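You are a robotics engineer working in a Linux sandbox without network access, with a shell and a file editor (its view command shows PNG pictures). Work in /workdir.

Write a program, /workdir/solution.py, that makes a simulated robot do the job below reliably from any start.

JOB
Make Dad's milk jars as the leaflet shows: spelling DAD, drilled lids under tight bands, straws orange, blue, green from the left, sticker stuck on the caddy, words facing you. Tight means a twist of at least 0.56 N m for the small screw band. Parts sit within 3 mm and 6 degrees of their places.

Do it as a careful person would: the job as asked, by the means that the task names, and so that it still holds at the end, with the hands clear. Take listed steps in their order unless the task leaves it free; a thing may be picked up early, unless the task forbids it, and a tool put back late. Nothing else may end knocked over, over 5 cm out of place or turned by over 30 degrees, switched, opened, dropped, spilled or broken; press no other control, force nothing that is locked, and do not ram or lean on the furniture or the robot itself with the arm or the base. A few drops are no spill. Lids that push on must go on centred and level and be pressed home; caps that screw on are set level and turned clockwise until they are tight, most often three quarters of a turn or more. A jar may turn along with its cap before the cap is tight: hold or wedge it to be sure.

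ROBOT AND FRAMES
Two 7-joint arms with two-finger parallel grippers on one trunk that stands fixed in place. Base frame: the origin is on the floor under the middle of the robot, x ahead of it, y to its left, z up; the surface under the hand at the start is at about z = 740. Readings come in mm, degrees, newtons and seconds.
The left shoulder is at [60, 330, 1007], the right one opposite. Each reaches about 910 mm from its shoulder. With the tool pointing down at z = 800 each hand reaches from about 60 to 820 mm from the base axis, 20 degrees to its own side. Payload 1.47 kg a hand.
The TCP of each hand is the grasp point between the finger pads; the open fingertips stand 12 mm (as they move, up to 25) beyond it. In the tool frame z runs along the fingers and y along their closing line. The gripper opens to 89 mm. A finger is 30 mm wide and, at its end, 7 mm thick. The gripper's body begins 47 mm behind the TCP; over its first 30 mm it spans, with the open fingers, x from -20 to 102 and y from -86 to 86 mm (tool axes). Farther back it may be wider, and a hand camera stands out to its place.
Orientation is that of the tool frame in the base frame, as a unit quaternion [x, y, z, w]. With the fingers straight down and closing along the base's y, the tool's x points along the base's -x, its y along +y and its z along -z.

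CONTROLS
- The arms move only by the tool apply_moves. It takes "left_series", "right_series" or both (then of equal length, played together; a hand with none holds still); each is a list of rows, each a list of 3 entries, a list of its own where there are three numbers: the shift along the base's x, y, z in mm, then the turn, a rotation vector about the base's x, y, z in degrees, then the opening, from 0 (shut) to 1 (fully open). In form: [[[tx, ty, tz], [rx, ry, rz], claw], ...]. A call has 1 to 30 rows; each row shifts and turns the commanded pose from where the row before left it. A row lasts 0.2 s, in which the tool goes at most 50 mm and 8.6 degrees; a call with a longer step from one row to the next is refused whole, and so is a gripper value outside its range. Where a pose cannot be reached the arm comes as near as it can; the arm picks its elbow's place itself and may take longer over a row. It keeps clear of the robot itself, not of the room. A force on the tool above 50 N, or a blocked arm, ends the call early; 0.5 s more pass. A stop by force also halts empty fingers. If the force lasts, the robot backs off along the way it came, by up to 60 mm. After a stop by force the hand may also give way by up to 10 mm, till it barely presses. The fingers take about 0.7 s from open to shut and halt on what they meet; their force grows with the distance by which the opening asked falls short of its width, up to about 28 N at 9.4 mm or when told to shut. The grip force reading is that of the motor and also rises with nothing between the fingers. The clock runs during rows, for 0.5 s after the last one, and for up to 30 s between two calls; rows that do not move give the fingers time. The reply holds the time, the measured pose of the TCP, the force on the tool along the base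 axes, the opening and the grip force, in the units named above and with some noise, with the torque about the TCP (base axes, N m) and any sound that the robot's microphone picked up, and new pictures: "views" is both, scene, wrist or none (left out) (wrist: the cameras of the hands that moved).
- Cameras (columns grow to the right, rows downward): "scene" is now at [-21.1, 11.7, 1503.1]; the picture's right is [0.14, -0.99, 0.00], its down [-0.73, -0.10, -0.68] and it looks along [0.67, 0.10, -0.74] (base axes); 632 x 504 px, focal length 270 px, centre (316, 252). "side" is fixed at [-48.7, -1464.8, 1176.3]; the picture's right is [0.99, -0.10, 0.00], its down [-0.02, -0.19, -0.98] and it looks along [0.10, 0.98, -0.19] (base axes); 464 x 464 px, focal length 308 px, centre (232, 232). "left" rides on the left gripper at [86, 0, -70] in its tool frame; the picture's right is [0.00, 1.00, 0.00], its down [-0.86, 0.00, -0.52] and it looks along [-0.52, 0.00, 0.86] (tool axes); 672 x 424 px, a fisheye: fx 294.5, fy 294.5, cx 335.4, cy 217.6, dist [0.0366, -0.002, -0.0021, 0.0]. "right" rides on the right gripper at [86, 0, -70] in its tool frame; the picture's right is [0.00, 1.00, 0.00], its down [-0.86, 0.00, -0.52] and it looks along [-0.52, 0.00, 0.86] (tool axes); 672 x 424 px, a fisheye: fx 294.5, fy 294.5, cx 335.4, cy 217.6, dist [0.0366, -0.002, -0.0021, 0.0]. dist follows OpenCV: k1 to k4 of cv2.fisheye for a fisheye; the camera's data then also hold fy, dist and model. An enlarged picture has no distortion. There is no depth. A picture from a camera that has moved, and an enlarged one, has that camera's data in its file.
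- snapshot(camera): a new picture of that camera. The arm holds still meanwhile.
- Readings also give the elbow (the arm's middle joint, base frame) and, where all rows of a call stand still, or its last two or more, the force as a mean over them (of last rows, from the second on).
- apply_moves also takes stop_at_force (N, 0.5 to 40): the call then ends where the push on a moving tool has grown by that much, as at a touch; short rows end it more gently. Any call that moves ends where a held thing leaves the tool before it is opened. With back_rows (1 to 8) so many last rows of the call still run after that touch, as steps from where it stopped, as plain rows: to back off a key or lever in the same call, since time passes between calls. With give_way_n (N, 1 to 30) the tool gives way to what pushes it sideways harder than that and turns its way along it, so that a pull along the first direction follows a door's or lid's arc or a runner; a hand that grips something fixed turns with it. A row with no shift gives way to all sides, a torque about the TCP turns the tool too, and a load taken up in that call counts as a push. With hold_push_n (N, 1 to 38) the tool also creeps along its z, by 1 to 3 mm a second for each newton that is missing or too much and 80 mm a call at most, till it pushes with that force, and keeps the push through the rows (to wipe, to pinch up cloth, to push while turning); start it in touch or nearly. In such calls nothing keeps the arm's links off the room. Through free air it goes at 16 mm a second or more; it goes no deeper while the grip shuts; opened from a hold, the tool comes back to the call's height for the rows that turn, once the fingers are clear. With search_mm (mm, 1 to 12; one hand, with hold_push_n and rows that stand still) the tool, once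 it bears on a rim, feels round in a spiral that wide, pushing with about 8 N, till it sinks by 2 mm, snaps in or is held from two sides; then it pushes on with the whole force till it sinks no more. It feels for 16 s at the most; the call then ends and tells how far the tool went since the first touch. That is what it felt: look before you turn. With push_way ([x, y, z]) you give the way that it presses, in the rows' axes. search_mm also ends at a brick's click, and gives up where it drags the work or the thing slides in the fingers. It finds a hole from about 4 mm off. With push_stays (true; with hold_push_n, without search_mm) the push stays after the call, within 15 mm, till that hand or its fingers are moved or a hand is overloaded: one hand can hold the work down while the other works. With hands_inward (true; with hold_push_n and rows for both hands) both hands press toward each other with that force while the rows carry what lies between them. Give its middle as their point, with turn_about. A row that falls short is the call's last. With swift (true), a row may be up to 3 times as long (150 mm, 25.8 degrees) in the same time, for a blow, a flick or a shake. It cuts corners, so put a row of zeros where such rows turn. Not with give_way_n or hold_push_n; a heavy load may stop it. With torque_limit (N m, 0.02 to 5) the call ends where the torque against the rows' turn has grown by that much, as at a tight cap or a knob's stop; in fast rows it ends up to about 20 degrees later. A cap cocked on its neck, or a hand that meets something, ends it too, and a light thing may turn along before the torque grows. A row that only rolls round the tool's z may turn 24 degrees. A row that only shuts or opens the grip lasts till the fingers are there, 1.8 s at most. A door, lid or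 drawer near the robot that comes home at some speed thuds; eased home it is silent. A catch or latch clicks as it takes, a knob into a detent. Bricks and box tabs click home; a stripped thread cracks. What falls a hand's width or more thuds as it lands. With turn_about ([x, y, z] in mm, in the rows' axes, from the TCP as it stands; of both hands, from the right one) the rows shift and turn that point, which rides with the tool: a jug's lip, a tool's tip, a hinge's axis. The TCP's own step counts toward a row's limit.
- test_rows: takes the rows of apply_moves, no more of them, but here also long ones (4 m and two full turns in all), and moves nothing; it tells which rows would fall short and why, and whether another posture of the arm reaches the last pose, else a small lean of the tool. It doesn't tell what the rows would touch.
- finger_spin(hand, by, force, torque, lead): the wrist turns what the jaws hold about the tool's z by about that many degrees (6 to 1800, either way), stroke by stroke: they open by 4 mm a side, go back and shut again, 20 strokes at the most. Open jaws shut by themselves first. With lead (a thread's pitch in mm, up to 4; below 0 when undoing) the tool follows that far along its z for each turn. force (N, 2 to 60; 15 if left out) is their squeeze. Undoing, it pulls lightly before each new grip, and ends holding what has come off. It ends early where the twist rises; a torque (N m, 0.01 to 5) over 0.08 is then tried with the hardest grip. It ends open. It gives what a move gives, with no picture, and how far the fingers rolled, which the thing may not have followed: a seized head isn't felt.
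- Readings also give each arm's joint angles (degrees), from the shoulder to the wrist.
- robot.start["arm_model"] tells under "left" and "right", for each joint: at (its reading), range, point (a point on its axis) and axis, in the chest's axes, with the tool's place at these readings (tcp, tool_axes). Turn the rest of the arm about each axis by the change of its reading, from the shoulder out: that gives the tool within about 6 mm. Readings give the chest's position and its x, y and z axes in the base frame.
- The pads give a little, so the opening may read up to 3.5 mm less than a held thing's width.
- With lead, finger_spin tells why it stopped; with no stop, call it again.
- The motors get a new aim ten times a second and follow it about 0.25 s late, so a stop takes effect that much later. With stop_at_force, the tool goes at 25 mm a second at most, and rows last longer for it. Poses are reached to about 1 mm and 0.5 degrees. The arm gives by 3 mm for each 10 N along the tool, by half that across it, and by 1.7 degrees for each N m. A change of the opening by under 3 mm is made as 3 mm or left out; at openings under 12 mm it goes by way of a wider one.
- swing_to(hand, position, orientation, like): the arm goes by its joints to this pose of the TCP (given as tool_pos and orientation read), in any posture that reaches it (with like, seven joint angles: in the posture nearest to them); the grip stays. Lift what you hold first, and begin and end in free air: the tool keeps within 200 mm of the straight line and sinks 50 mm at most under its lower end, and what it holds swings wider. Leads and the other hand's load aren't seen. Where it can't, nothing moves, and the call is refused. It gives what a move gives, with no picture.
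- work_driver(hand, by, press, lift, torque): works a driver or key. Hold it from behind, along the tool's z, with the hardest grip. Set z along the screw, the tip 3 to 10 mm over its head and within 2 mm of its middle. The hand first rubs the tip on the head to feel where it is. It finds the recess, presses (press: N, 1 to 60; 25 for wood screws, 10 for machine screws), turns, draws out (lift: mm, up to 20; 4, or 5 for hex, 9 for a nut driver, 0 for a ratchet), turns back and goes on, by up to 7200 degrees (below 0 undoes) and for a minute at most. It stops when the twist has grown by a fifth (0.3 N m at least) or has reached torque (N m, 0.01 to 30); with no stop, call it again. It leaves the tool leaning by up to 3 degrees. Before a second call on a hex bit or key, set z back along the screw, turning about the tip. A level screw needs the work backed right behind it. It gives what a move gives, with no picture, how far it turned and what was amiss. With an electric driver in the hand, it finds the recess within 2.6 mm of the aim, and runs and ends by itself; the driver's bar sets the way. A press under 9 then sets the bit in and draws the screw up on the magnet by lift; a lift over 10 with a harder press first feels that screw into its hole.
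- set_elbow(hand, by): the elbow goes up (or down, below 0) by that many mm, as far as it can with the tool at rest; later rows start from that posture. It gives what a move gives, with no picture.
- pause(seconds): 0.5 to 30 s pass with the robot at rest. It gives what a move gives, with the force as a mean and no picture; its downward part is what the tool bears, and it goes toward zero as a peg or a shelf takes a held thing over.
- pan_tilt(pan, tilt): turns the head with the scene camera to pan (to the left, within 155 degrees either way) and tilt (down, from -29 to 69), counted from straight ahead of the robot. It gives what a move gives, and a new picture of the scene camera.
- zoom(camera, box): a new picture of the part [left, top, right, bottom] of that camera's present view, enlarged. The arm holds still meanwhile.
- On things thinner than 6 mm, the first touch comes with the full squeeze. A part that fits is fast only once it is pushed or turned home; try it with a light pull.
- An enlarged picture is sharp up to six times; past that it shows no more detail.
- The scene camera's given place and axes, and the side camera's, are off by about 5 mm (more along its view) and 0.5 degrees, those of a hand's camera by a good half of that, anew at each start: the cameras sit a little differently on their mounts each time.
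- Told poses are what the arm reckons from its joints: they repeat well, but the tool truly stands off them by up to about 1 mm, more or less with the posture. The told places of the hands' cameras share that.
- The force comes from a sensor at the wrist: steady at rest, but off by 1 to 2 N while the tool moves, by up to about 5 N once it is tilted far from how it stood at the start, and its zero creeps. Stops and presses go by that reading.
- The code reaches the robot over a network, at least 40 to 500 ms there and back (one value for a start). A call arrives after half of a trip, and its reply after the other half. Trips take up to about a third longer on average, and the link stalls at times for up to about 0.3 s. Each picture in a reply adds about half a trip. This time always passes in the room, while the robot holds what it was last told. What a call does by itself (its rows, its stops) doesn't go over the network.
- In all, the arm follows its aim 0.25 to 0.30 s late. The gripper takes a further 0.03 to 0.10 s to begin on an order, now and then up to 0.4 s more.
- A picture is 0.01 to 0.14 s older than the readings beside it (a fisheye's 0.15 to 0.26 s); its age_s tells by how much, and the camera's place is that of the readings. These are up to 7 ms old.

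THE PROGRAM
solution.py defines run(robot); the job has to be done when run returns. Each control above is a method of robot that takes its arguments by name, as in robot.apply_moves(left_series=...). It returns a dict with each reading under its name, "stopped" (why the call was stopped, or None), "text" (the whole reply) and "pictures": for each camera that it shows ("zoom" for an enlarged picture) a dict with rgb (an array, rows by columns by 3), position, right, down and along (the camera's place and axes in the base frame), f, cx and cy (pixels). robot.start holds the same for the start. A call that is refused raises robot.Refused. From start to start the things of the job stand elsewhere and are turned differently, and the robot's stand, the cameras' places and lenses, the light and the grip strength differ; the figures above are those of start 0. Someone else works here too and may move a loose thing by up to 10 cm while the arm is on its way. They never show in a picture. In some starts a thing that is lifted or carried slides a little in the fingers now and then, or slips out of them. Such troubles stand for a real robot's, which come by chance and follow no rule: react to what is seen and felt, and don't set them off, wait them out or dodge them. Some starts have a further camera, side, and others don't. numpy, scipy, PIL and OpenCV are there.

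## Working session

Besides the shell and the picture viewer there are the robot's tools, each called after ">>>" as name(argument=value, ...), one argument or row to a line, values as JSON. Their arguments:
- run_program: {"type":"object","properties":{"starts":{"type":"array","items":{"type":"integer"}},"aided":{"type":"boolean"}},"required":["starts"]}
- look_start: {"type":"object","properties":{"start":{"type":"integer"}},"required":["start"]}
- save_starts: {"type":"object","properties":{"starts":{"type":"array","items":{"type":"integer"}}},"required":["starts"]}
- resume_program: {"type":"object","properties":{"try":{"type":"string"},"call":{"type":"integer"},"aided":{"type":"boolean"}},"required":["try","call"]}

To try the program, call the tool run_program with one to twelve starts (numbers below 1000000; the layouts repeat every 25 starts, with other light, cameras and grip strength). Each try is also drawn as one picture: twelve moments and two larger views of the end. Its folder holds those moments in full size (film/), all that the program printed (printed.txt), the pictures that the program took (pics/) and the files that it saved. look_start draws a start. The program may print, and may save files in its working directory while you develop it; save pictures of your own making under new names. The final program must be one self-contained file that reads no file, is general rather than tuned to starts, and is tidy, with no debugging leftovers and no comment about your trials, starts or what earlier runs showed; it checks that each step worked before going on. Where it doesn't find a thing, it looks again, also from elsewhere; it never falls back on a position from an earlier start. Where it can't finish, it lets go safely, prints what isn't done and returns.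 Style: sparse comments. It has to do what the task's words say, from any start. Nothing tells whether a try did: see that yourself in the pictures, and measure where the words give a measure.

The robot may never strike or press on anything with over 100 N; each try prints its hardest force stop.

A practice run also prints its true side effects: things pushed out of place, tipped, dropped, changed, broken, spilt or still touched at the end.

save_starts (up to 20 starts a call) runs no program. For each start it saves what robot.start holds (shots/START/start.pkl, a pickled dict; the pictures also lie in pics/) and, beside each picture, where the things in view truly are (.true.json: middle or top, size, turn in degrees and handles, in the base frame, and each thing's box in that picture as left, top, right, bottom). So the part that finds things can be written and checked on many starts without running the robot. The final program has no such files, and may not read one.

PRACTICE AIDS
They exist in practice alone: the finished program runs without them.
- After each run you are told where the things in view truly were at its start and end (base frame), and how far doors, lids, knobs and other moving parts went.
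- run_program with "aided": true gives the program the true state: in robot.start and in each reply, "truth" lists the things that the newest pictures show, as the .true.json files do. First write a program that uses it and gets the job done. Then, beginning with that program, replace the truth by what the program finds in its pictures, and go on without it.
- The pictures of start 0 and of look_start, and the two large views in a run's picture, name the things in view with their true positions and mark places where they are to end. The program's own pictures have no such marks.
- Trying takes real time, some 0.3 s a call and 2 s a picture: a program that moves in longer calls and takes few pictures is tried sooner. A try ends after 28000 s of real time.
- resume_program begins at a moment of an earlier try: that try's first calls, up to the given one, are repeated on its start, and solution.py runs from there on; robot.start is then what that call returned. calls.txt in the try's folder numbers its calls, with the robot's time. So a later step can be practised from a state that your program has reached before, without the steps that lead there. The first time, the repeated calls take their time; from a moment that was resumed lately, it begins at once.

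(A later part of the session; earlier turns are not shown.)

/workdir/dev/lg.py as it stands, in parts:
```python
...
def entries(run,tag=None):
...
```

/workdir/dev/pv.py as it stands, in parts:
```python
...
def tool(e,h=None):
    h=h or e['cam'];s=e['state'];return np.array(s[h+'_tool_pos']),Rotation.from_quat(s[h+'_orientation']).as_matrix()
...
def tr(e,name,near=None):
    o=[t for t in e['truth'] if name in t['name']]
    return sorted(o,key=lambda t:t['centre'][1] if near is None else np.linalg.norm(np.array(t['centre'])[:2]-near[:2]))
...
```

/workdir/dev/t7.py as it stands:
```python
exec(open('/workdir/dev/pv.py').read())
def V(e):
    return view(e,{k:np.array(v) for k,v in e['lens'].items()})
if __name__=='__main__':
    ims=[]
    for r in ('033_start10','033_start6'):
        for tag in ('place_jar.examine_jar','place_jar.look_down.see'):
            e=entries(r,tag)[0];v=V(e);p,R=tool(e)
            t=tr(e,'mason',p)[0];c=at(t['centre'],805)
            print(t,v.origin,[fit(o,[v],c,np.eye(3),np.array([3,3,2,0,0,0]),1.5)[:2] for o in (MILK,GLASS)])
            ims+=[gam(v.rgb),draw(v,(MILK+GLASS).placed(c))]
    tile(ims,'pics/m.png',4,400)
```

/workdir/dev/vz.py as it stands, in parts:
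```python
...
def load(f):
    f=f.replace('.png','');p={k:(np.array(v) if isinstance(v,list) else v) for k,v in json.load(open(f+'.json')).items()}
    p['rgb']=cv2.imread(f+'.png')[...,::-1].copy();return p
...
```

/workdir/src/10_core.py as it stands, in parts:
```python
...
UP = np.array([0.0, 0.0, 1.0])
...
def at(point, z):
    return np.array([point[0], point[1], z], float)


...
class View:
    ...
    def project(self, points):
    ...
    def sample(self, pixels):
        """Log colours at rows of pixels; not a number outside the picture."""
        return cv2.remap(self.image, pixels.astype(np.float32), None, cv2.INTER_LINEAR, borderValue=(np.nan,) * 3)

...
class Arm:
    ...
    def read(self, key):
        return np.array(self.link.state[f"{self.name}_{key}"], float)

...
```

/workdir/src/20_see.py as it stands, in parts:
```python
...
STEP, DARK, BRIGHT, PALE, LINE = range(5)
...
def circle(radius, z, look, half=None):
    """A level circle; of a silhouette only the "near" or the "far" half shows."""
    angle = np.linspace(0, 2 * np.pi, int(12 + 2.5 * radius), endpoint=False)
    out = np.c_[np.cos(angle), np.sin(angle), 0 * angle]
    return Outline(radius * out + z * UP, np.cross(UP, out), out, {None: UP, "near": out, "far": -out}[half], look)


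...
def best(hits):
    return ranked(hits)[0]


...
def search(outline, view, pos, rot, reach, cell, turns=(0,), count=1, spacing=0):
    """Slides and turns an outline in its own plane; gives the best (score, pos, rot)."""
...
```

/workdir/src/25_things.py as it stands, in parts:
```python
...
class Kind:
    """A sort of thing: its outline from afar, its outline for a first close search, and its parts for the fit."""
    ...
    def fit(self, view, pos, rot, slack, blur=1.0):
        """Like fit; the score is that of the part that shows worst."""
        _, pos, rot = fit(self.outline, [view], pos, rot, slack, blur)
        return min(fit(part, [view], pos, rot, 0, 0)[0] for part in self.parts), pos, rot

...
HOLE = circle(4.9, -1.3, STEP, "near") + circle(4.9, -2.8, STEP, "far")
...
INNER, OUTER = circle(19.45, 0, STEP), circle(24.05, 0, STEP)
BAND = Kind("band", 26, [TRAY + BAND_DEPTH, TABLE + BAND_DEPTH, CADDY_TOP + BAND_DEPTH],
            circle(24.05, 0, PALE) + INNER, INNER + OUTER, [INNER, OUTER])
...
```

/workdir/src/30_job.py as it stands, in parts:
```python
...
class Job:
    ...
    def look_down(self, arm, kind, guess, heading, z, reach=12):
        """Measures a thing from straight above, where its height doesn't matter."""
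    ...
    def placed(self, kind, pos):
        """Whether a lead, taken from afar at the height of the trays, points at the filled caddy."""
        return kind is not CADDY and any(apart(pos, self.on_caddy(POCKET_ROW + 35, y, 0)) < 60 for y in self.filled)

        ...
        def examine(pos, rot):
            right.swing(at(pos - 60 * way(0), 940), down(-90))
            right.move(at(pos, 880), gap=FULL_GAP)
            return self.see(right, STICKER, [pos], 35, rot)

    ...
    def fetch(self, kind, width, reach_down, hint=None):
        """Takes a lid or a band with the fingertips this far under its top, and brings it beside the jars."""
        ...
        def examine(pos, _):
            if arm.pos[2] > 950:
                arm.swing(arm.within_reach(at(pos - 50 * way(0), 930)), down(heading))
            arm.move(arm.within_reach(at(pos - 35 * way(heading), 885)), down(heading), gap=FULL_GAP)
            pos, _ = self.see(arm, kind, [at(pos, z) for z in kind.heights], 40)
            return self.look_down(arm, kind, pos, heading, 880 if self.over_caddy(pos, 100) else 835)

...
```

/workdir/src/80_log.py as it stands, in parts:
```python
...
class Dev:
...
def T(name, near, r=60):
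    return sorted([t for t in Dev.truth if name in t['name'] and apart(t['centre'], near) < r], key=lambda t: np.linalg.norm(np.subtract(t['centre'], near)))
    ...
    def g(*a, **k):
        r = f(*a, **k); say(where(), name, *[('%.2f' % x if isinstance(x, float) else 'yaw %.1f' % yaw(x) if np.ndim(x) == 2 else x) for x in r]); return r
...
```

View /workdir/pics/m.png

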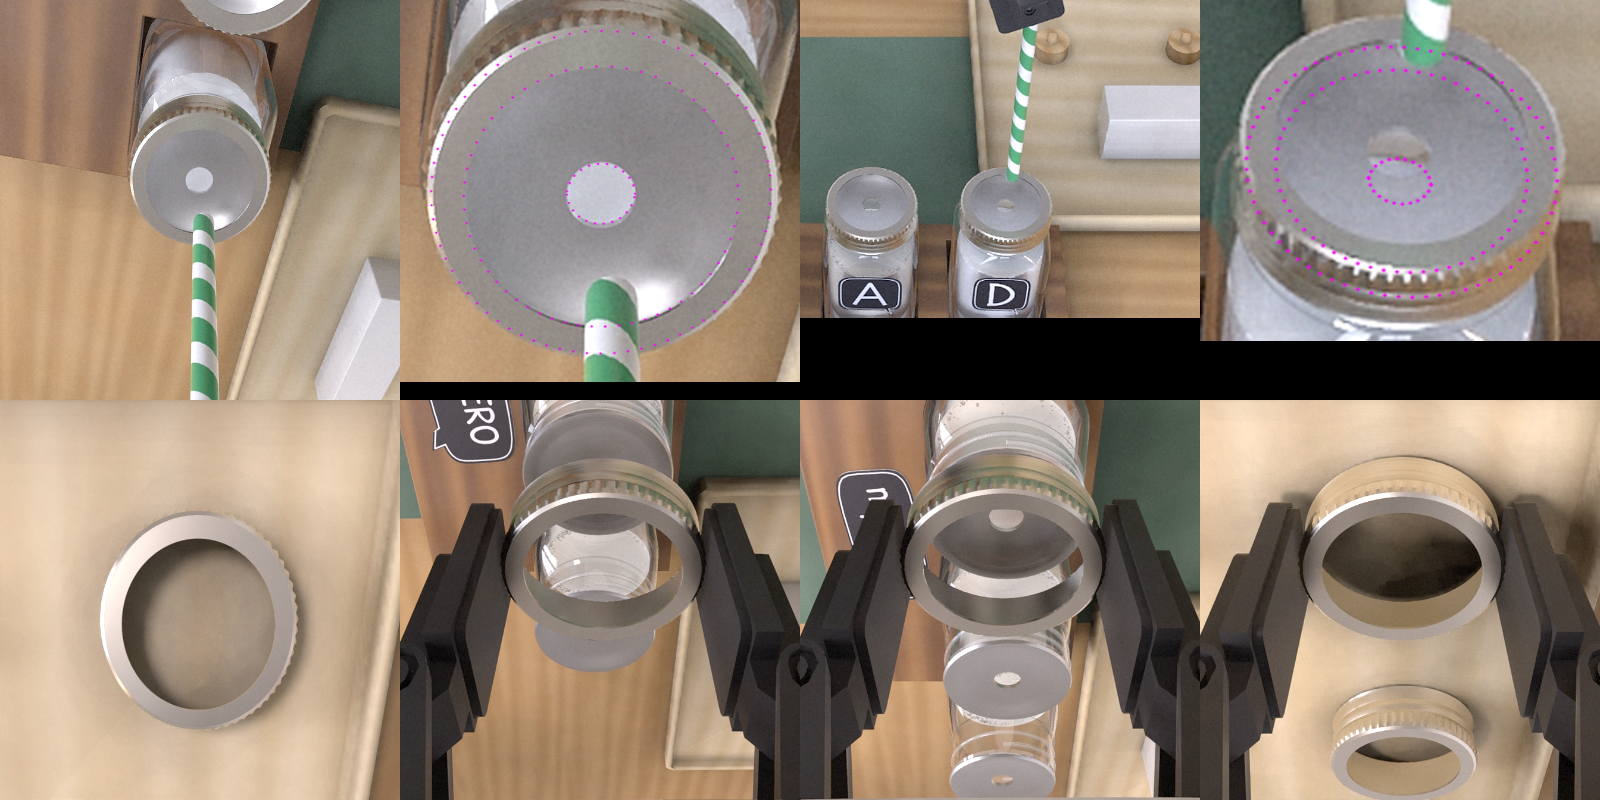

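```bash
cd /workdir && cat > dev/t9.py <<'E'
exec(open('/workdir/dev/t7.py').read().split("if __name__")[0])
r='037_start10'
S=np.array([2,2,0,0,0,0.])
def prof(v,c,z):
    rs=np.arange(17,28,.25);a=np.linspace(0,6.28,240)
    out=[]
    for lo,hi in ((-45,45),(45,135),(135,225),(225,315)):
        aa=np.radians(np.linspace(lo,hi,60));P=at(c,z)+rs[:,None,None]*np.stack([np.cos(aa),np.sin(aa),0*aa],-1)[None]
        m=v.sample(v.project(P)).mean(1);g=np.linalg.norm(np.diff(m,axis=0),axis=1);k=[i for i in range(1,len(g)-1) if g[i]>g[i-1] and g[i]>=g[i+1] and g[i]>.04]
        out.append(' '.join('%.1f(%.2f)'%(rs[i]+.125,g[i]) for i in k))
    return out
for e in entries(r,'place_band.fetch.examine.look_down.see'):
    v=V(e);t=tr(e,'band',v.origin)[0];s,c,_=fit(INNER,[v],at(t['centre'],760),np.eye(3),S,2);print(s,c,v.origin,prof(v,c,760))
    for rad,z in ((24.05,0),(24.5,-.4),(25,-1),(25.3,-1.3),(25.6,-2)): print('   ',rad,z,fit(circle(rad,z,STEP),[v],c,np.eye(3),S,.5)[:2])
for e in entries(r,'place_straw.sight_straw')[:4]:
    v=V(e);g=np.array([453,-81,850.]) if e['cam']=='left' else np.array([457,-87,850.])
    s,c,_=search(INNER+OUTER+HOLE.placed(-UP),v,g,np.eye(3),15,.6)[0];s,c,_=fit(INNER,[v],c,np.eye(3),S,1);print(s,c,prof(v,c,850))
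    for rad,z in ((24.05,0),(24.5,-.4),(25,-1),(25.3,-1.3),(25.6,-2)): print('   ',rad,z,fit(circle(rad,z,STEP),[v],c,np.eye(3),S,.5)[:2])
    print('    hole',fit(HOLE,[v],c-UP,np.eye(3),S,.5)[:2])
E
python3 dev/t9.py
```

```text
0.7343027689912868 [ 745.27 -133.85  760.  ] [ 746.47 -121.45  907.74] ['19.1(0.21) 23.6(0.12) 24.6(0.35) 26.6(0.08)', '18.4(0.06) 19.4(1.56) 23.9(0.33) 24.6(0.10)', '19.4(1.33) 23.9(0.24) 24.6(0.52)', '17.6(0.04) 19.1(0.51) 23.6(0.08) 24.4(0.05)']
    24.05 0 (0.6646226788521733, array([ 745.57, -133.96,  760.  ]))
    24.5 -0.4 (0.7556128414459647, array([ 745.2 , -133.68,  760.  ]))
    25 -1 (0.5187760009648062, array([ 745.28, -134.12,  760.  ]))
    25.3 -1.3 (0.4370134784472335, array([ 745.53, -134.35,  760.  ]))
    25.6 -2 (0.41946013386156483, array([ 745.61, -134.62,  760.  ]))
0.9094063731757488 [ 745.66 -225.75  760.  ] [ 746.08 -213.72  908.53] ['19.4(0.32) 23.9(0.07) 24.9(0.33) 27.1(0.07)', '17.6(0.06) 18.6(0.06) 19.4(1.52) 23.9(0.18) 24.9(0.10)', '19.4(1.35) 23.9(0.28) 24.9(0.56)', '19.4(0.56) 24.1(0.11) 24.9(0.14)']
    24.05 0 (0.6227152675745269, array([ 745.73, -225.86,  760.  ]))
    24.5 -0.4 (0.6874378498122876, array([ 746.09, -226.06,  760.  ]))
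    25 -1 (0.7809657786983801, array([ 745.69, -225.85,  760.  ]))
    25.3 -1.3 (0.5343322319770093, array([ 745.73, -226.16,  760.  ]))
    25.6 -2 (0.4631687567482143, array([ 745.93, -225.33,  760.  ]))
0.8334766801985359 [ 745.69 -317.71  760.  ] [ 745.65 -306.65  908.24] ['19.4(0.24) 23.6(0.17) 24.6(0.38) 26.6(0.06) 27.1(0.06)', '19.4(1.77) 23.9(0.19) 24.6(0.10)', '19.4(1.25) 23.9(0.46) 24.6(0.51)', '19.1(0.48) 23.6(0.12) 24.6(0.18)']
    24.05 0 (0.6135526974555752, array([ 746.03, -317.96,  760.  ]))
    24.5 -0.4 (0.6711829246156421, array([ 745.74, -317.56,  760.  ]))
    25 -1 (0.6110641265342224, array([ 745.67, -317.92,  760.  ]))
    25.3 -1.3 (0.45680710220742726, array([ 746.02, -317.21,  760.  ]))
    25.6 -2 (0.37643089882392416, array([ 745.09, -317.46,  760.  ]))
0.5761843118889534 [453.67 -81.32 850.  ] ['19.6(0.10) 23.9(0.27) 24.9(0.40)', '19.4(0.06) 23.9(0.14) 24.9(0.35) 25.6(0.11) 26.9(0.10)', '23.9(0.50) 24.9(0.61)', '19.4(0.21) 19.9(0.11) 24.6(0.06)']
    24.05 0 (0.6723020793850364, array([453.66, -81.77, 850.  ]))
    24.5 -0.4 (0.6284736947147481, array([453.45, -81.05, 850.  ]))
    25 -1 (0.808158208601156, array([453.77, -81.61, 850.  ]))
    25.3 -1.3 (0.7311457894310271, array([453.9 , -81.53, 850.  ]))
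    25.6 -2 (0.6507258892923833, array([453.93, -81.54, 850.  ]))
    hole (0.7570349756681738, array([453.43, -81.21, 849.  ]))
0.6332344916786622 [458.61 -88.29 850.  ] ['19.1(0.06) 20.1(0.08) 25.1(0.12)', '24.1(0.10) 25.1(0.28)', '19.6(0.09) 23.9(0.15) 25.4(0.16) 26.6(0.09)', '19.4(0.06) 24.4(0.07) 25.4(0.09)']
    24.05 0 (0.48774672818678255, array([457.99, -89.48, 850.  ]))
    24.5 -0.4 (0.600814345284979, array([458.84, -87.73, 850.  ]))
    25 -1 (0.7252381528079381, array([458.86, -88.27, 850.  ]))
    25.3 -1.3 (0.7658184461959098, array([459.08, -88.42, 850.  ]))
    25.6 -2 (0.7449925396887768, array([459.48, -88.51, 850.  ]))
    hole (0.5668793786713767, array([459.07, -88.18, 849.  ]))
0.5988148834603765 [453.82 -81.6  850.  ] ['19.9(0.11) 24.1(0.25) 24.9(0.40)', '19.4(0.07) 23.9(0.14) 24.9(0.36) 25.9(0.10) 26.6(0.10)', '19.6(0.04) 23.9(0.46) 24.9(0.58)', '19.4(0.25) 19.9(0.10) 21.4(0.04) 24.9(0.06)']
    24.05 0 (0.6337906209973055, array([453.75, -82.07, 850.  ]))
    24.5 -0.4 (0.6057179381854381, array([453.57, -81.31, 850.  ]))
    25 -1 (0.8108584234051737, array([453.92, -81.96, 850.  ]))
    25.3 -1.3 (0.7326083761077765, array([454.05, -82.01, 850.  ]))
    25.6 -2 (0.6631224895532805, array([454.21, -82.04, 850.  ]))
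    hole (0.769877016317904, array([453.61, -81.53, 849.  ]))
0.6322703825894229 [458.48 -88.23 850.  ] ['20.1(0.06) 25.1(0.12)', '24.1(0.10) 25.1(0.31)', '19.6(0.09) 23.9(0.15) 25.4(0.17) 26.6(0.09)', '19.4(0.06) 24.4(0.06) 25.4(0.08)']
    24.05 0 (0.5281810613428815, array([458.94, -87.28, 850.  ]))
    24.5 -0.4 (0.6118582819889786, array([458.82, -87.73, 850.  ]))
    25 -1 (0.7401656677915776, array([458.75, -88.26, 850.  ]))
    25.3 -1.3 (0.7766386417068659, array([458.99, -88.41, 850.  ]))
    25.6 -2 (0.7585734530183716, array([459.41, -88.55, 850.  ]))
    hole (0.5611730073644228, array([459.2 , -88.19, 849.  ]))
```

```bash
cd /workdir && cat > dev/t9.py <<'E'
exec(open('/workdir/dev/t7.py').read().split("if __name__")[0])
r='037_start10'
INN=circle(19.35,0,STEP);TOP=circle(23.9,0,STEP);BEV=circle(24.95,-.9,STEP)
K={'old':BAND,'bev':Kind('b',26,[],None,INN+BEV,[INN,BEV]),'both':Kind('b',26,[],None,INN+BEV+TOP,[INN,BEV+TOP]),'both2':Kind('b',26,[],None,INN+INN+BEV+TOP,[INN+INN,BEV+TOP])}
for e in entries(r,'place_band*'):
    if not e['tag'].endswith(('__init__','place_band.look')): continue
    v=V(e);p,R=tool(e);out=[]
    for k,kind in K.items():
        hits=search(kind.flat,v,p+12.2*R[:,2],np.eye(3),8,.6,(0,),3,8)
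        s,c,_=best(kind.fit(v,h[1],h[2],np.array([3,3,.5,0,0,0]),1.2) for h in hits);out.append('%s %.2f %s'%(k,s,R.T@(c-p)))
    print(e['n'],e['tag'][-6:],' | '.join(out))
for e in entries(r,'place_band.fetch.examine*'):
    v=V(e);t=tr(e,'band',tool(e)[0]+[0,35,0])[0];out=[]
    for k,kind in K.items():
        hits=search(kind.flat,v,at(t['centre'],760),np.eye(3),8,.6,(0,),3,8)
        s,c,_=best(kind.fit(v,h[1],h[2],np.array([3,3,.5,0,0,0]),1.2) for h in hits);out.append('%s %.2f %s'%(k,s,c-at(t['centre'],760)))
    print(e['n'],e['tag'][-12:],' | '.join(out))
E
python3 dev/t9.py
```

```text
369 init__ old 0.82 [ 1.52 -0.79 11.35] | bev 0.69 [ 1.53 -0.78 11.25] | both 0.73 [ 1.82 -0.78 11.02] | both2 0.72 [ 1.95 -0.79 10.93]
376 d.look old 0.72 [ 0.38  0.35 11.43] | bev 0.65 [ 0.2   0.46 11.55] | both 0.70 [ 0.72  0.38 11.08] | both2 0.69 [ 0.78  0.37 11.05]
384 d.look old 0.75 [ 1.63 -0.72 11.12] | bev 0.65 [ 1.6  -0.69 11.  ] | both 0.71 [ 2.   -0.71 10.66] | both2 0.73 [ 2.07 -0.7  10.65]
392 d.look old 0.74 [ 1.7  -0.74 11.45] | bev 0.66 [ 1.69 -0.72 11.31] | both 0.71 [ 2.02 -0.73 11.05] | both2 0.73 [ 2.08 -0.73 11.03]
400 d.look old 0.72 [ 1.96 -0.66 11.14] | bev 0.61 [ 1.79 -0.67 11.16] | both 0.68 [ 2.25 -0.68 10.78] | both2 0.71 [ 2.34 -0.66 10.75]
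408 d.look old 0.73 [ 1.54 -0.71 11.33] | bev 0.65 [ 1.46 -0.67 11.29] | both 0.71 [ 1.88 -0.69 10.94] | both2 0.72 [ 1.95 -0.69 10.92]
440 init__ old 0.82 [ 1.14 -0.67 12.43] | bev 0.69 [ 1.2  -0.66 12.27] | both 0.73 [ 1.43 -0.66 12.11] | both2 0.72 [ 1.52 -0.66 12.05]
447 d.look old 0.76 [ 0.99 -0.61 12.4 ] | bev 0.71 [ 1.09 -0.63 12.27] | both 0.74 [ 1.31 -0.61 12.09] | both2 0.73 [ 1.42 -0.61 12.01]
455 d.look old 0.72 [ 0.98 -0.59 12.25] | bev 0.67 [ 0.9  -0.59 12.23] | both 0.71 [ 1.25 -0.59 11.94] | both2 0.72 [ 1.3  -0.59 11.93]
463 d.look old 0.70 [ 1.35 -0.86 11.23] | bev 0.63 [ 1.31 -0.89 11.15] | both 0.68 [ 1.64 -0.87 10.86] | both2 0.68 [ 1.71 -0.86 10.82]
471 d.look old 0.70 [ 1.39 -0.74 11.9 ] | bev 0.65 [ 1.38 -0.68 11.79] | both 0.68 [ 1.66 -0.72 11.56] | both2 0.69 [ 1.72 -0.72 11.54]
497 init__ old 0.82 [-0.04 -0.8  12.31] | bev 0.69 [ 0.02 -0.81 12.15] | both 0.73 [ 0.27 -0.81 11.97] | both2 0.72 [ 0.36 -0.81 11.91]
504 d.look old 0.80 [ 0.14 -1.07 12.59] | bev 0.72 [ 0.31 -1.09 12.35] | both 0.77 [ 0.43 -1.07 12.25] | both2 0.74 [ 0.54 -1.07 12.2 ]
512 d.look old 0.75 [ 0.32 -0.4  12.03] | bev 0.68 [ 0.36 -0.37 11.88] | both 0.73 [ 0.65 -0.39 11.66] | both2 0.74 [ 0.74 -0.38 11.62]
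520 d.look old 0.74 [ 0.58 -0.55 12.06] | bev 0.68 [ 0.62 -0.52 11.91] | both 0.71 [ 0.89 -0.54 11.69] | both2 0.73 [ 0.96 -0.54 11.67]
528 d.look old 0.75 [-0.06 -0.44 11.95] | bev 0.69 [ 0.   -0.39 11.8 ] | both 0.73 [ 0.28 -0.41 11.57] | both2 0.75 [ 0.36 -0.41 11.53]
363 .examine.see old 0.61 [-1.07  0.89  0.32] | bev 0.78 [-1.08  0.86  0.08] | both 0.69 [-1.07  0.91  0.43] | both2 0.69 [-1.09  0.93  0.47]
365 ook_down.see old 0.55 [-1.56  1.04  0.22] | bev 0.75 [-1.81  1.19 -1.1 ] | both 0.68 [-1.81  1.19 -1.  ] | both2 0.68 [-1.82  1.21 -1.03]
433 .examine.see old 0.60 [-1.29  0.61  0.28] | bev 0.78 [-1.31  0.56  0.02] | both 0.69 [-1.29  0.63  0.39] | both2 0.69 [-1.31  0.65  0.41]
435 ook_down.see old 0.65 [-1.31  1.21  0.03] | bev 0.77 [-1.33  1.25  0.27] | both 0.71 [-1.33  1.26  0.4 ] | both2 0.70 [-1.33  1.28  0.47]
487 .examine.see old 0.61 [-0.55  1.14  0.2 ] | bev 0.77 [-0.62  1.09 -0.16] | both 0.69 [-0.59  1.15  0.2 ] | both2 0.69 [-0.61  1.16  0.2 ]
489 ook_down.see old 0.58 [-0.14  1.17  0.11] | bev 0.75 [-0.32  1.29 -0.64] | both 0.71 [-0.32  1.29 -0.56] | both2 0.71 [-0.32  1.31 -0.53]
```

```bash
cd /workdir && cat runs/037_start10/pics/$(ls runs/037_start10/pics | grep zoom.json | grep -v true | tail -1); echo; cat > dev/t9.py <<'E'
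exec(open('/workdir/dev/t7.py').read().split("if __name__")[0])
r='037_start10'
for h in ('left','right'):
    E=[e for e in entries(r) if e['cam']==h];D=[]
    for e in E:
        p,R=tool(e);q=json.load(open(e['path']+'.json'));D.append(R.T@(np.array(q['position'])-p))
    D=np.array(D);m=np.median(D,0);print(h,m,len(D));d=np.linalg.norm(D-m,axis=1)
    print(np.round(np.percentile(d,[10,25,50,75,90,100]),2)); print([(e['n'],round(x,1)) for e,x in zip(E,d) if x>.5])
E
python3 dev/t9.py; grep -E "^#(37[0-9]|38[0-4]) " runs/037_start10/moves.txt | cut -c1-200
```

```text
{"position": [-22.7, 0.2, 1499.4], "right": [0.0022, -1.0, 0.0], "down": [-0.7657, -0.0017, -0.6432], "along": [0.6432, 0.0014, -0.7657], "f": 970.2, "cx": -24.5, "cy": 257.9, "age_s": 0.021}
left [ 86.12   0.11 -70.11] 55
[0.43 0.61 0.75 0.92 1.15 1.37]
[(1, np.float64(0.8)), (130, np.float64(1.2)), (135, np.float64(1.1)), (138, np.float64(0.5)), (144, np.float64(0.6)), (148, np.float64(0.7)), (149, np.float64(0.7)), (151, np.float64(0.9)), (163, np.float64(1.2)), (166, np.float64(0.6)), (169, np.float64(0.7)), (175, np.float64(0.7)), (177, np.float64(0.8)), (181, np.float64(0.8)), (183, np.float64(0.9)), (184, np.float64(1.0)), (186, np.float64(1.0)), (195, np.float64(1.2)), (197, np.float64(0.9)), (199, np.float64(0.8)), (201, np.float64(0.6)), (203, np.float64(0.8)), (206, np.float64(0.7)), (223, np.float64(0.9)), (231, np.float64(1.3)), (233, np.float64(0.8)), (237, np.float64(0.6)), (240, np.float64(1.0)), (243, np.float64(0.9)), (246, np.float64(0.8)), (249, np.float64(0.9)), (251, np.float64(0.6)), (253, np.float64(0.7)), (254, np.float64(0.8)), (256, np.float64(0.7)), (352, np.float64(1.3)), (554, np.float64(1.4)), (556, np.float64(1.0)), (569, np.float64(0.8)), (580, np.float64(1.0)), (587, np.float64(0.5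)), (594, np.float64(0.8)), (597, np.float64(0.6)), (600, np.float64(0.6)), (604, np.float64(0.7)), (622, np.float64(0.9)), (631, np.float64(0.7)), (633, np.float64(0.7))]
right [ 86.8   -0.3  -69.21] 44
[0.22 0.31 0.41 0.6  0.92 1.49]
[(2, np.float64(1.4)), (273, np.float64(0.7)), (291, np.float64(0.6)), (293, np.float64(0.6)), (308, np.float64(0.6)), (318, np.float64(0.5)), (320, np.float64(0.8)), (337, np.float64(1.0)), (363, np.float64(0.9)), (365, np.float64(0.6)), (376, np.float64(1.5)), (435, np.float64(0.6)), (463, np.float64(1.0)), (489, np.float64(0.9)), (503, np.float64(0.6)), (504, np.float64(0.7))]
#370 588.6 place_band.fetch apply_moves r n3 d[ 0.  0. 20.] r[0. 0. 0.] g0.0  -> [745.7, -134.7, 791.3] F [0.3, 0.1, -0.5] T [-0.02, 0.04, 0.0] g 51.2 j [ 15  66   2  44  -2  71 -73] 
#371 589.8 place_band.fetch apply_moves r n2 d[ 0.   0.  30.7] r[0. 0. 0.] g0.0  -> [744.9, -134.6, 822.5] F [0.2, -0.1, -1.0] T [0.0, 0.04, 0.0] g 51.2 j [ 15  64   2  42  -2  74 -73] 
#372 593.5 place_band.fetch apply_moves r n15 d[-290.67  -72.63    0.  ] r[ 0.08 -0.08 -0.  ] g0.0  -> [454.9, -207.1, 821.9] F [0.5, 0.2, -0.8] T [-0.04, 0.07, 0.0] g 51.2 j [ 12   4   5 140  -1  37 
#373 594.9 place_band.fetch apply_moves r n3 d[ 0.   0.  75.1] r[0. 0. 0.] g0.0  -> [454.6, -207.1, 897.7] F [0.3, 0.4, -0.4] T [-0.06, 0.05, 0.0] g 51.2 j [ 12  -5   6 135   1  50 -73] 
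#374 597.0 place_band.look_down apply_moves r n7 d[  0.74 195.86  -0.7 ] r[ 0.08 -0.08 -0.  ] g0.0  -> [454.4, -10.5, 897.2] F [0.5, 0.3, -0.9] T [-0.04, 0.08, 0.0] g 51.2 j [ 24  12  16 115  -4  53 -
#375 597.0 place_band.look_down.see zoom r  {'camera': 'right'}
#376 597.0 place_band.look zoom r  {'camera': 'right'}
#377 599.8 place_band.bring apply_moves r n7 d[ -2.25  79.56 -18.  ] r[-0.32  0.32 -0.  ] g0.0  -> [452.9, 68.2, 878.9] F [0.3, 0.1, -0.3] T [-0.01, 0.03, 0.0] g 51.2 j [ 32  23  15 102  -7  56 -40] 
#378 600.7 place_band.bring apply_moves r n1 d[-0.52  0.6   0.21] r[ 0.17 -0.06  0.06] g0.0  -> [452.9, 68.1, 879.0] F [0.3, 0.0, -0.5] T [-0.01, 0.04, 0.0] g 51.2 j [ 32  23  15 102  -7  56 -40] 
#379 601.5 place_band.bring apply_moves r n1 d[-0.52  0.67  0.14] r[ 0.17 -0.17  0.06] g0.0  -> [452.3, 69.7, 879.7] F [0.5, -0.2, -0.4] T [0.03, 0.08, 0.0] g 51.2 j [ 32  23  15 103  -7  55 -40] 
#380 602.4 place_band.bring apply_moves r n1 d[-0.1  -0.45 -0.35] r[-0.06  0.17 -0.11] g0.0  -> [452.4, 69.5, 879.3] F [0.3, 0.1, -0.4] T [-0.02, 0.03, 0.0] g 51.2 j [ 32  23  15 103  -7  56 -40] 
#381 603.4 place_band.bring apply_moves r n1 d[-0.17 -0.31 -0.07] r[ 0.06  0.06 -0.06] g0.0  -> [452.4, 68.5, 879.5] F [0.1, 0.3, -0.6] T [-0.05, 0.01, 0.0] g 51.2 j [ 32  23  15 103  -7  55 -40] 
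#382 605.5 place_band.lower apply_moves r n13 d[  0.    0.  -17.3] r[0. 0. 0.] g0.0 {'stop_at_force': 3} -> [451.5, 68.8, 873.5] F [0.1, -0.1, -0.3] T [0.01, 0.01, 0.0] g 51.2 j [ 32  23  15 103  -7  
#383 606.4 place_band apply_moves r n1 d[0. 0. 6.] r[0. 0. 0.] g0.0  -> [452.4, 68.9, 879.8] F [0.4, 0.1, -0.6] T [-0.01, 0.04, 0.0] g 51.2 j [ 32  23  15 103  -7  56 -40] 
#384 606.4 place_band.look zoom r  {'camera': 'right'}
```

```bash
cd /workdir && ls && cat mk.sh && cat rs.py && wc -l src/* && cat src/10_core.py
```

```text
__pycache__
b.sh
dev
mk.sh
mont.py
pics
rs.py
runs
shots
solution.py
src
start0
truth.py
#!/bin/bash
# mk.sh final | dev [extra python line ...]
cd /workdir
cat src/10_core.py src/20_see.py src/25_things.py src/30_job.py > solution.py
if [ "$1" = dev ]; then shift; cat src/80_log.py >> solution.py; for l in "$@"; do echo "$l" >> solution.py; done; fi
python3 -m py_compile solution.py
#!/usr/bin/env python3
# rs.py RUN:step[,RUN:step] [extra lines] -> dev build that resumes at these steps
import sys,json,subprocess,os
os.chdir('/workdir');R=[]
for spec in sys.argv[1].split(','):
    run,step=spec.split(':')
    st=[s for s in map(json.loads,open('runs/%s/state.jsonl'%run)) if s['step']==step][0]
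    calls=[l.split() for l in open('runs/%s/calls.txt'%run)]
    st['time']=float([c for c in calls if c[0]==str(st['n'])][0][1]);R.append(st);print(run,step,'call',st['n'],'time',st['time'],st.get('t'))
subprocess.run(['./mk.sh','dev',"RESUME=r'''%s'''"%json.dumps(R)]+sys.argv[2:])
  288 src/10_core.py
  172 src/20_see.py
  168 src/25_things.py
  623 src/30_job.py
   89 src/80_log.py
 1340 total
"""Makes Dad's milk jars: caddy, sticker, jars, lids, bands and straws, in the leaflet's order."""
import contextlib
import functools

import cv2
import numpy as np
from scipy.spatial.transform import Rotation

UP = np.array([0.0, 0.0, 1.0])
FULL_GAP = 88.8
TABLE = 740.0
TRAY = 746.0


class Trouble(Exception):
    """A step did not go as it should."""


# ---------------------------------------------------------------- geometry

def rz(angle):
    return Rotation.from_euler("z", angle, degrees=True).as_matrix()


def ry(angle):
    return Rotation.from_euler("y", angle, degrees=True).as_matrix()


def wrap(angle):
    return (angle + 180.0) % 360.0 - 180.0


def way(angle):
    return rz(angle)[:, 0]


def azimuth(vector):
    return float(np.degrees(np.arctan2(vector[1], vector[0])))


def yaw(rot):
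    return azimuth(rot[:, 0])


def unit(vector):
    return vector / np.linalg.norm(vector)


def angle_between(a, b):
    return float(np.degrees(np.arctan2(np.linalg.norm(np.cross(a, b)), a @ b)))


def turning(a, b):
    """The least turn that takes one direction into another."""
    return Rotation.align_vectors([b], [a])[0].as_matrix()


def at(point, z):
    return np.array([point[0], point[1], z], float)


def apart(a, b):
    return float(np.hypot(a[0] - b[0], a[1] - b[1]))


def down(heading):
    """Fingers straight down, the hand's camera on the side of this heading."""
    return rz(heading) @ np.diag([1.0, -1.0, -1.0])


def leaning(toward, lean, roll):
    """Fingers leaning toward a heading; roll 0 has the camera on top, 90 on the left."""
    return rz(toward) @ ry(-lean) @ down(roll)


def tip_length(gap):
    """How far the fingertips stand beyond the TCP."""
    return np.sqrt(55.0 ** 2 - (gap / 2 - 8.935) ** 2) - 30.04


# ---------------------------------------------------------------- cameras

class View:
    """A picture with the camera that took it."""

    def __init__(self, picture):
        self.image = cv2.GaussianBlur(np.log(picture["rgb"].astype(np.float32) + 12), (0, 0), 0.8)
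        self.origin = np.array(picture["position"], float)
        self.axes = np.array([picture[key] for key in ("right", "down", "along")], float).T
        self.f = picture["f"]
        self.centre = np.array([picture["cx"], picture["cy"]])
        self.dist = picture["dist"] if picture.get("model") == "fisheye" else None

    def project(self, points):
        local = (np.asarray(points, float) - self.origin) @ self.axes
        flat, depth = local[..., :2], local[..., 2:]
        if self.dist is None:
            return self.centre + self.f * flat / np.maximum(depth, 1e-3)
        radius = np.linalg.norm(flat, axis=-1, keepdims=True) + 1e-9
        angle = np.arctan2(radius, depth)
        bent = angle * (1 + sum(k * angle ** (2 * i + 2) for i, k in enumerate(self.dist)))
        return self.centre + self.f * flat * bent / radius

    def sample(self, pixels):
        """Log colours at rows of pixels; not a number outside the picture."""
        return cv2.remap(self.image, pixels.astype(np.float32), None, cv2.INTER_LINEAR, borderValue=(np.nan,) * 3)

    def pixel_size(self, point):
        return float(np.linalg.norm(point - self.origin) / self.f)

    def box(self, middle, radius):
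        """The part of the picture that shows a ball of this radius."""
        x, y = self.project(middle)
        half = radius / self.pixel_size(middle)
        height, width = self.image.shape[:2]
        x, y = np.clip(x, 10, width - 10), np.clip(y, 10, height - 10)
        return [float(v) for v in (max(0, x - half), max(0, y - half), min(width, x + half), min(height, y + half))]


# ---------------------------------------------------------------- the robot

class Link:
    """Calls the robot and keeps its newest readings."""

    def __init__(self, robot):
        self.robot = robot
        self.state = robot.start

    def call(self, control, **arguments):
        try:
            reply = getattr(self.robot, control)(**arguments)
        except self.robot.Refused as refusal:
            raise Trouble(f"{control} was refused: {refusal}")
        if "left_tool_pos" in reply:
            self.state = reply
        return reply

    def picture(self, camera, box=None):
        if box is None:
            return View(self.call("snapshot", camera=camera)["pictures"][camera])
        return View(self.call("zoom", camera=camera, box=box)["pictures"]["zoom"])


class Head:
    def __init__(self, link):
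        self.link = link
        self.whole = View(link.call("pan_tilt", pan=0, tilt=50)["pictures"]["scene"])

    def look(self, middle, radius):
        return self.link.picture("scene", self.whole.box(middle, radius))


class Arm:
    def __init__(self, link, name):
        self.link, self.name = link, name
        self.sign = 1 if name == "left" else -1
        self.shoulder = np.array([60.0, 330.0 * self.sign, 1007.0])
        self.opening = min(self.gap, FULL_GAP)
        self.lens = link.picture(name)
        self.lens.origin = self.rot.T @ (self.lens.origin - self.pos)
        self.lens.axes = self.rot.T @ self.lens.axes
        self.lens_error = np.zeros(3)

    def read(self, key):
        return np.array(self.link.state[f"{self.name}_{key}"], float)

    @property
    def pos(self):
        return self.read("tool_pos")

    @property
    def rot(self):
        return Rotation.from_quat(self.read("orientation")).as_matrix()

    @property
    def gap(self):
        return float(self.read("finger_gap"))

    @property
    def holding(self):
        return self.opening == 0 and self.gap > 0.2

    def bearing(self, point):
        return azimuth(point - self.shoulder)

    def easier_side(self, start, start_yaw, goal, goal_yaw):
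        """The heading, as counted from a thing's own, that turns the wrist least when the thing is carried."""
        def cost(side):
            first, last = wrap(start_yaw + side - self.bearing(start)), wrap(goal_yaw + side - self.bearing(goal))
            return abs(first - last) + 1000 * (max(abs(first), abs(last)) > 155)

        return min((90, -90), key=cost)

    def within_reach(self, point):
        """The point, drawn toward the shoulder as far as a hand that points down needs it."""
        out = at(point - self.shoulder, 0)
        limit = 68.0 + np.sqrt(648.0 ** 2 - (point[2] - 760.0) ** 2)
        return point - out * max(0.0, 1 - limit / np.linalg.norm(out))

    def look(self, middle=None, radius=None):
        box = None if middle is None else self.lens.box(self.rot.T @ (middle - self.pos), radius)
        view = self.link.picture(self.name, box)
        view.origin += self.rot @ self.lens_error
        return view

    def play(self, shifts, turns, **options):
        """Runs rows; tells whether they were stopped."""
        rows = [[list(map(float, s)), list(map(float, t)), self.opening / FULL_GAP] for s, t in zip(shifts, turns)]
        for first in range(0, len(rows), 30):
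            if self.link.call("apply_moves", **{f"{self.name}_series": rows[first:first + 30]}, **options)["stopped"]:
                return True
        return False

    def shift(self, by=(0, 0, 0), turn=0.0, rows=1, **options):
        return self.play([np.array(by) / rows] * rows, [UP * turn / rows] * rows, **options)

    def grip(self, gap):
        self.opening = float(np.clip(gap, 0, FULL_GAP))
        self.shift()
        return self.gap

    def move(self, pos=None, rot=None, gap=None, step=45.0, **options):
        """Goes straight to a pose, easing in and out; tells whether a stop that was asked for ended the move."""
        pos = self.pos if pos is None else np.asarray(pos, float)
        rot = self.rot if rot is None else rot
        self.opening = self.opening if gap is None else gap
        change = rot @ self.rot.T
        spin = np.degrees(np.arctan2(change[1, 0] - change[0, 1], change[0, 0] + change[1, 1]))
        wrist = self.read("joint angles")[6] + self.sign * (spin - self.bearing(pos) + self.bearing(self.pos))
        if abs(spin) > 45 and abs(wrist) > 180:
            spin -= 360 * np.sign(spin)
        tilt = Rotation.from_matrix(rz(-spin) @ change).as_rotvec()
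        rows = max(np.linalg.norm(pos - self.pos) / step, (abs(spin) + np.degrees(np.linalg.norm(tilt))) / 8)
        share = np.linspace(0, 1, max(1, int(np.ceil(rows * 1.5))) + 1)
        share = share * share * (3 - 2 * share)
        path = Rotation.from_rotvec(np.outer(share, UP * np.radians(spin))) * Rotation.from_rotvec(np.outer(share, tilt))
        turns = (path[1:] * path[:-1].inv()).as_rotvec(degrees=True)
        if self.play(np.outer(np.diff(share), pos - self.pos), turns, **options):
            if "stop_at_force" in options:
                return True
            raise Trouble(f"the {self.name} hand was stopped: {self.link.state['stopped']}")
        for _ in range(2):
            if 3 < np.linalg.norm(pos - self.pos) < 25 and not options:
                self.shift(pos - self.pos)
        self.check_pose(pos, rot)
        return False

    def check_pose(self, pos, rot):
        if np.linalg.norm(pos - self.pos) > 6 or np.degrees(Rotation.from_matrix(rot @ self.rot.T).magnitude()) > 4:
            raise Trouble(f"the {self.name} hand did not reach {np.round(pos)}")

    def settle(self, pos, rot, within=0.6, **options):
        """Moves, then works off what the joints' friction has left."""
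        self.move(pos, rot, **options)
        for _ in range(4):
            error, turn = pos - self.pos, Rotation.from_matrix(rot @ self.rot.T).as_rotvec(degrees=True)
            if np.linalg.norm(error) < within and np.linalg.norm(turn) < 0.35:
                break
            self.play([0.7 * error], [0.7 * turn])

    def touch(self, z, force, step=5.0):
        """Goes straight down to a height; tells whether something stopped it."""
        return self.move(at(self.pos, z), step=step, stop_at_force=force)

    def rise(self, z, step=45.0):
        self.move(at(self.pos, max(z, self.pos[2])), step=step)

    def press(self, force, slant, **options):
        """Pushes down; the slant toward the shoulder offsets the sideways give of the arm."""
        push_way = -slant * way(self.bearing(self.pos)) - UP
        self.shift(rows=8, hold_push_n=force, push_way=push_way.tolist(), **options)

    def let_up(self):
        """Ends a push, under which the arm has given way."""
        self.shift(22 * UP, rows=3)

    def swing(self, pos, rot, like=None):
        """Goes by the joints to a pose, in the arm's plain posture unless another is given."""
        bearing = self.bearing(pos)
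        like = like or [-self.sign * bearing, 10.0, 0.0, 110.0, 0.0, 60.0, self.sign * wrap(yaw(rot) - bearing)]
        self.link.call("swing_to", hand=self.name, position=pos.tolist(), like=like,
                       orientation=Rotation.from_matrix(rot).as_quat().tolist())
        self.check_pose(pos, rot)

    def park(self):
        place = np.array([300.0, 500.0 * self.sign, 1000.0])
        if np.linalg.norm(place - self.pos) > 6:
            self.swing(place, down(90 * self.sign))
```

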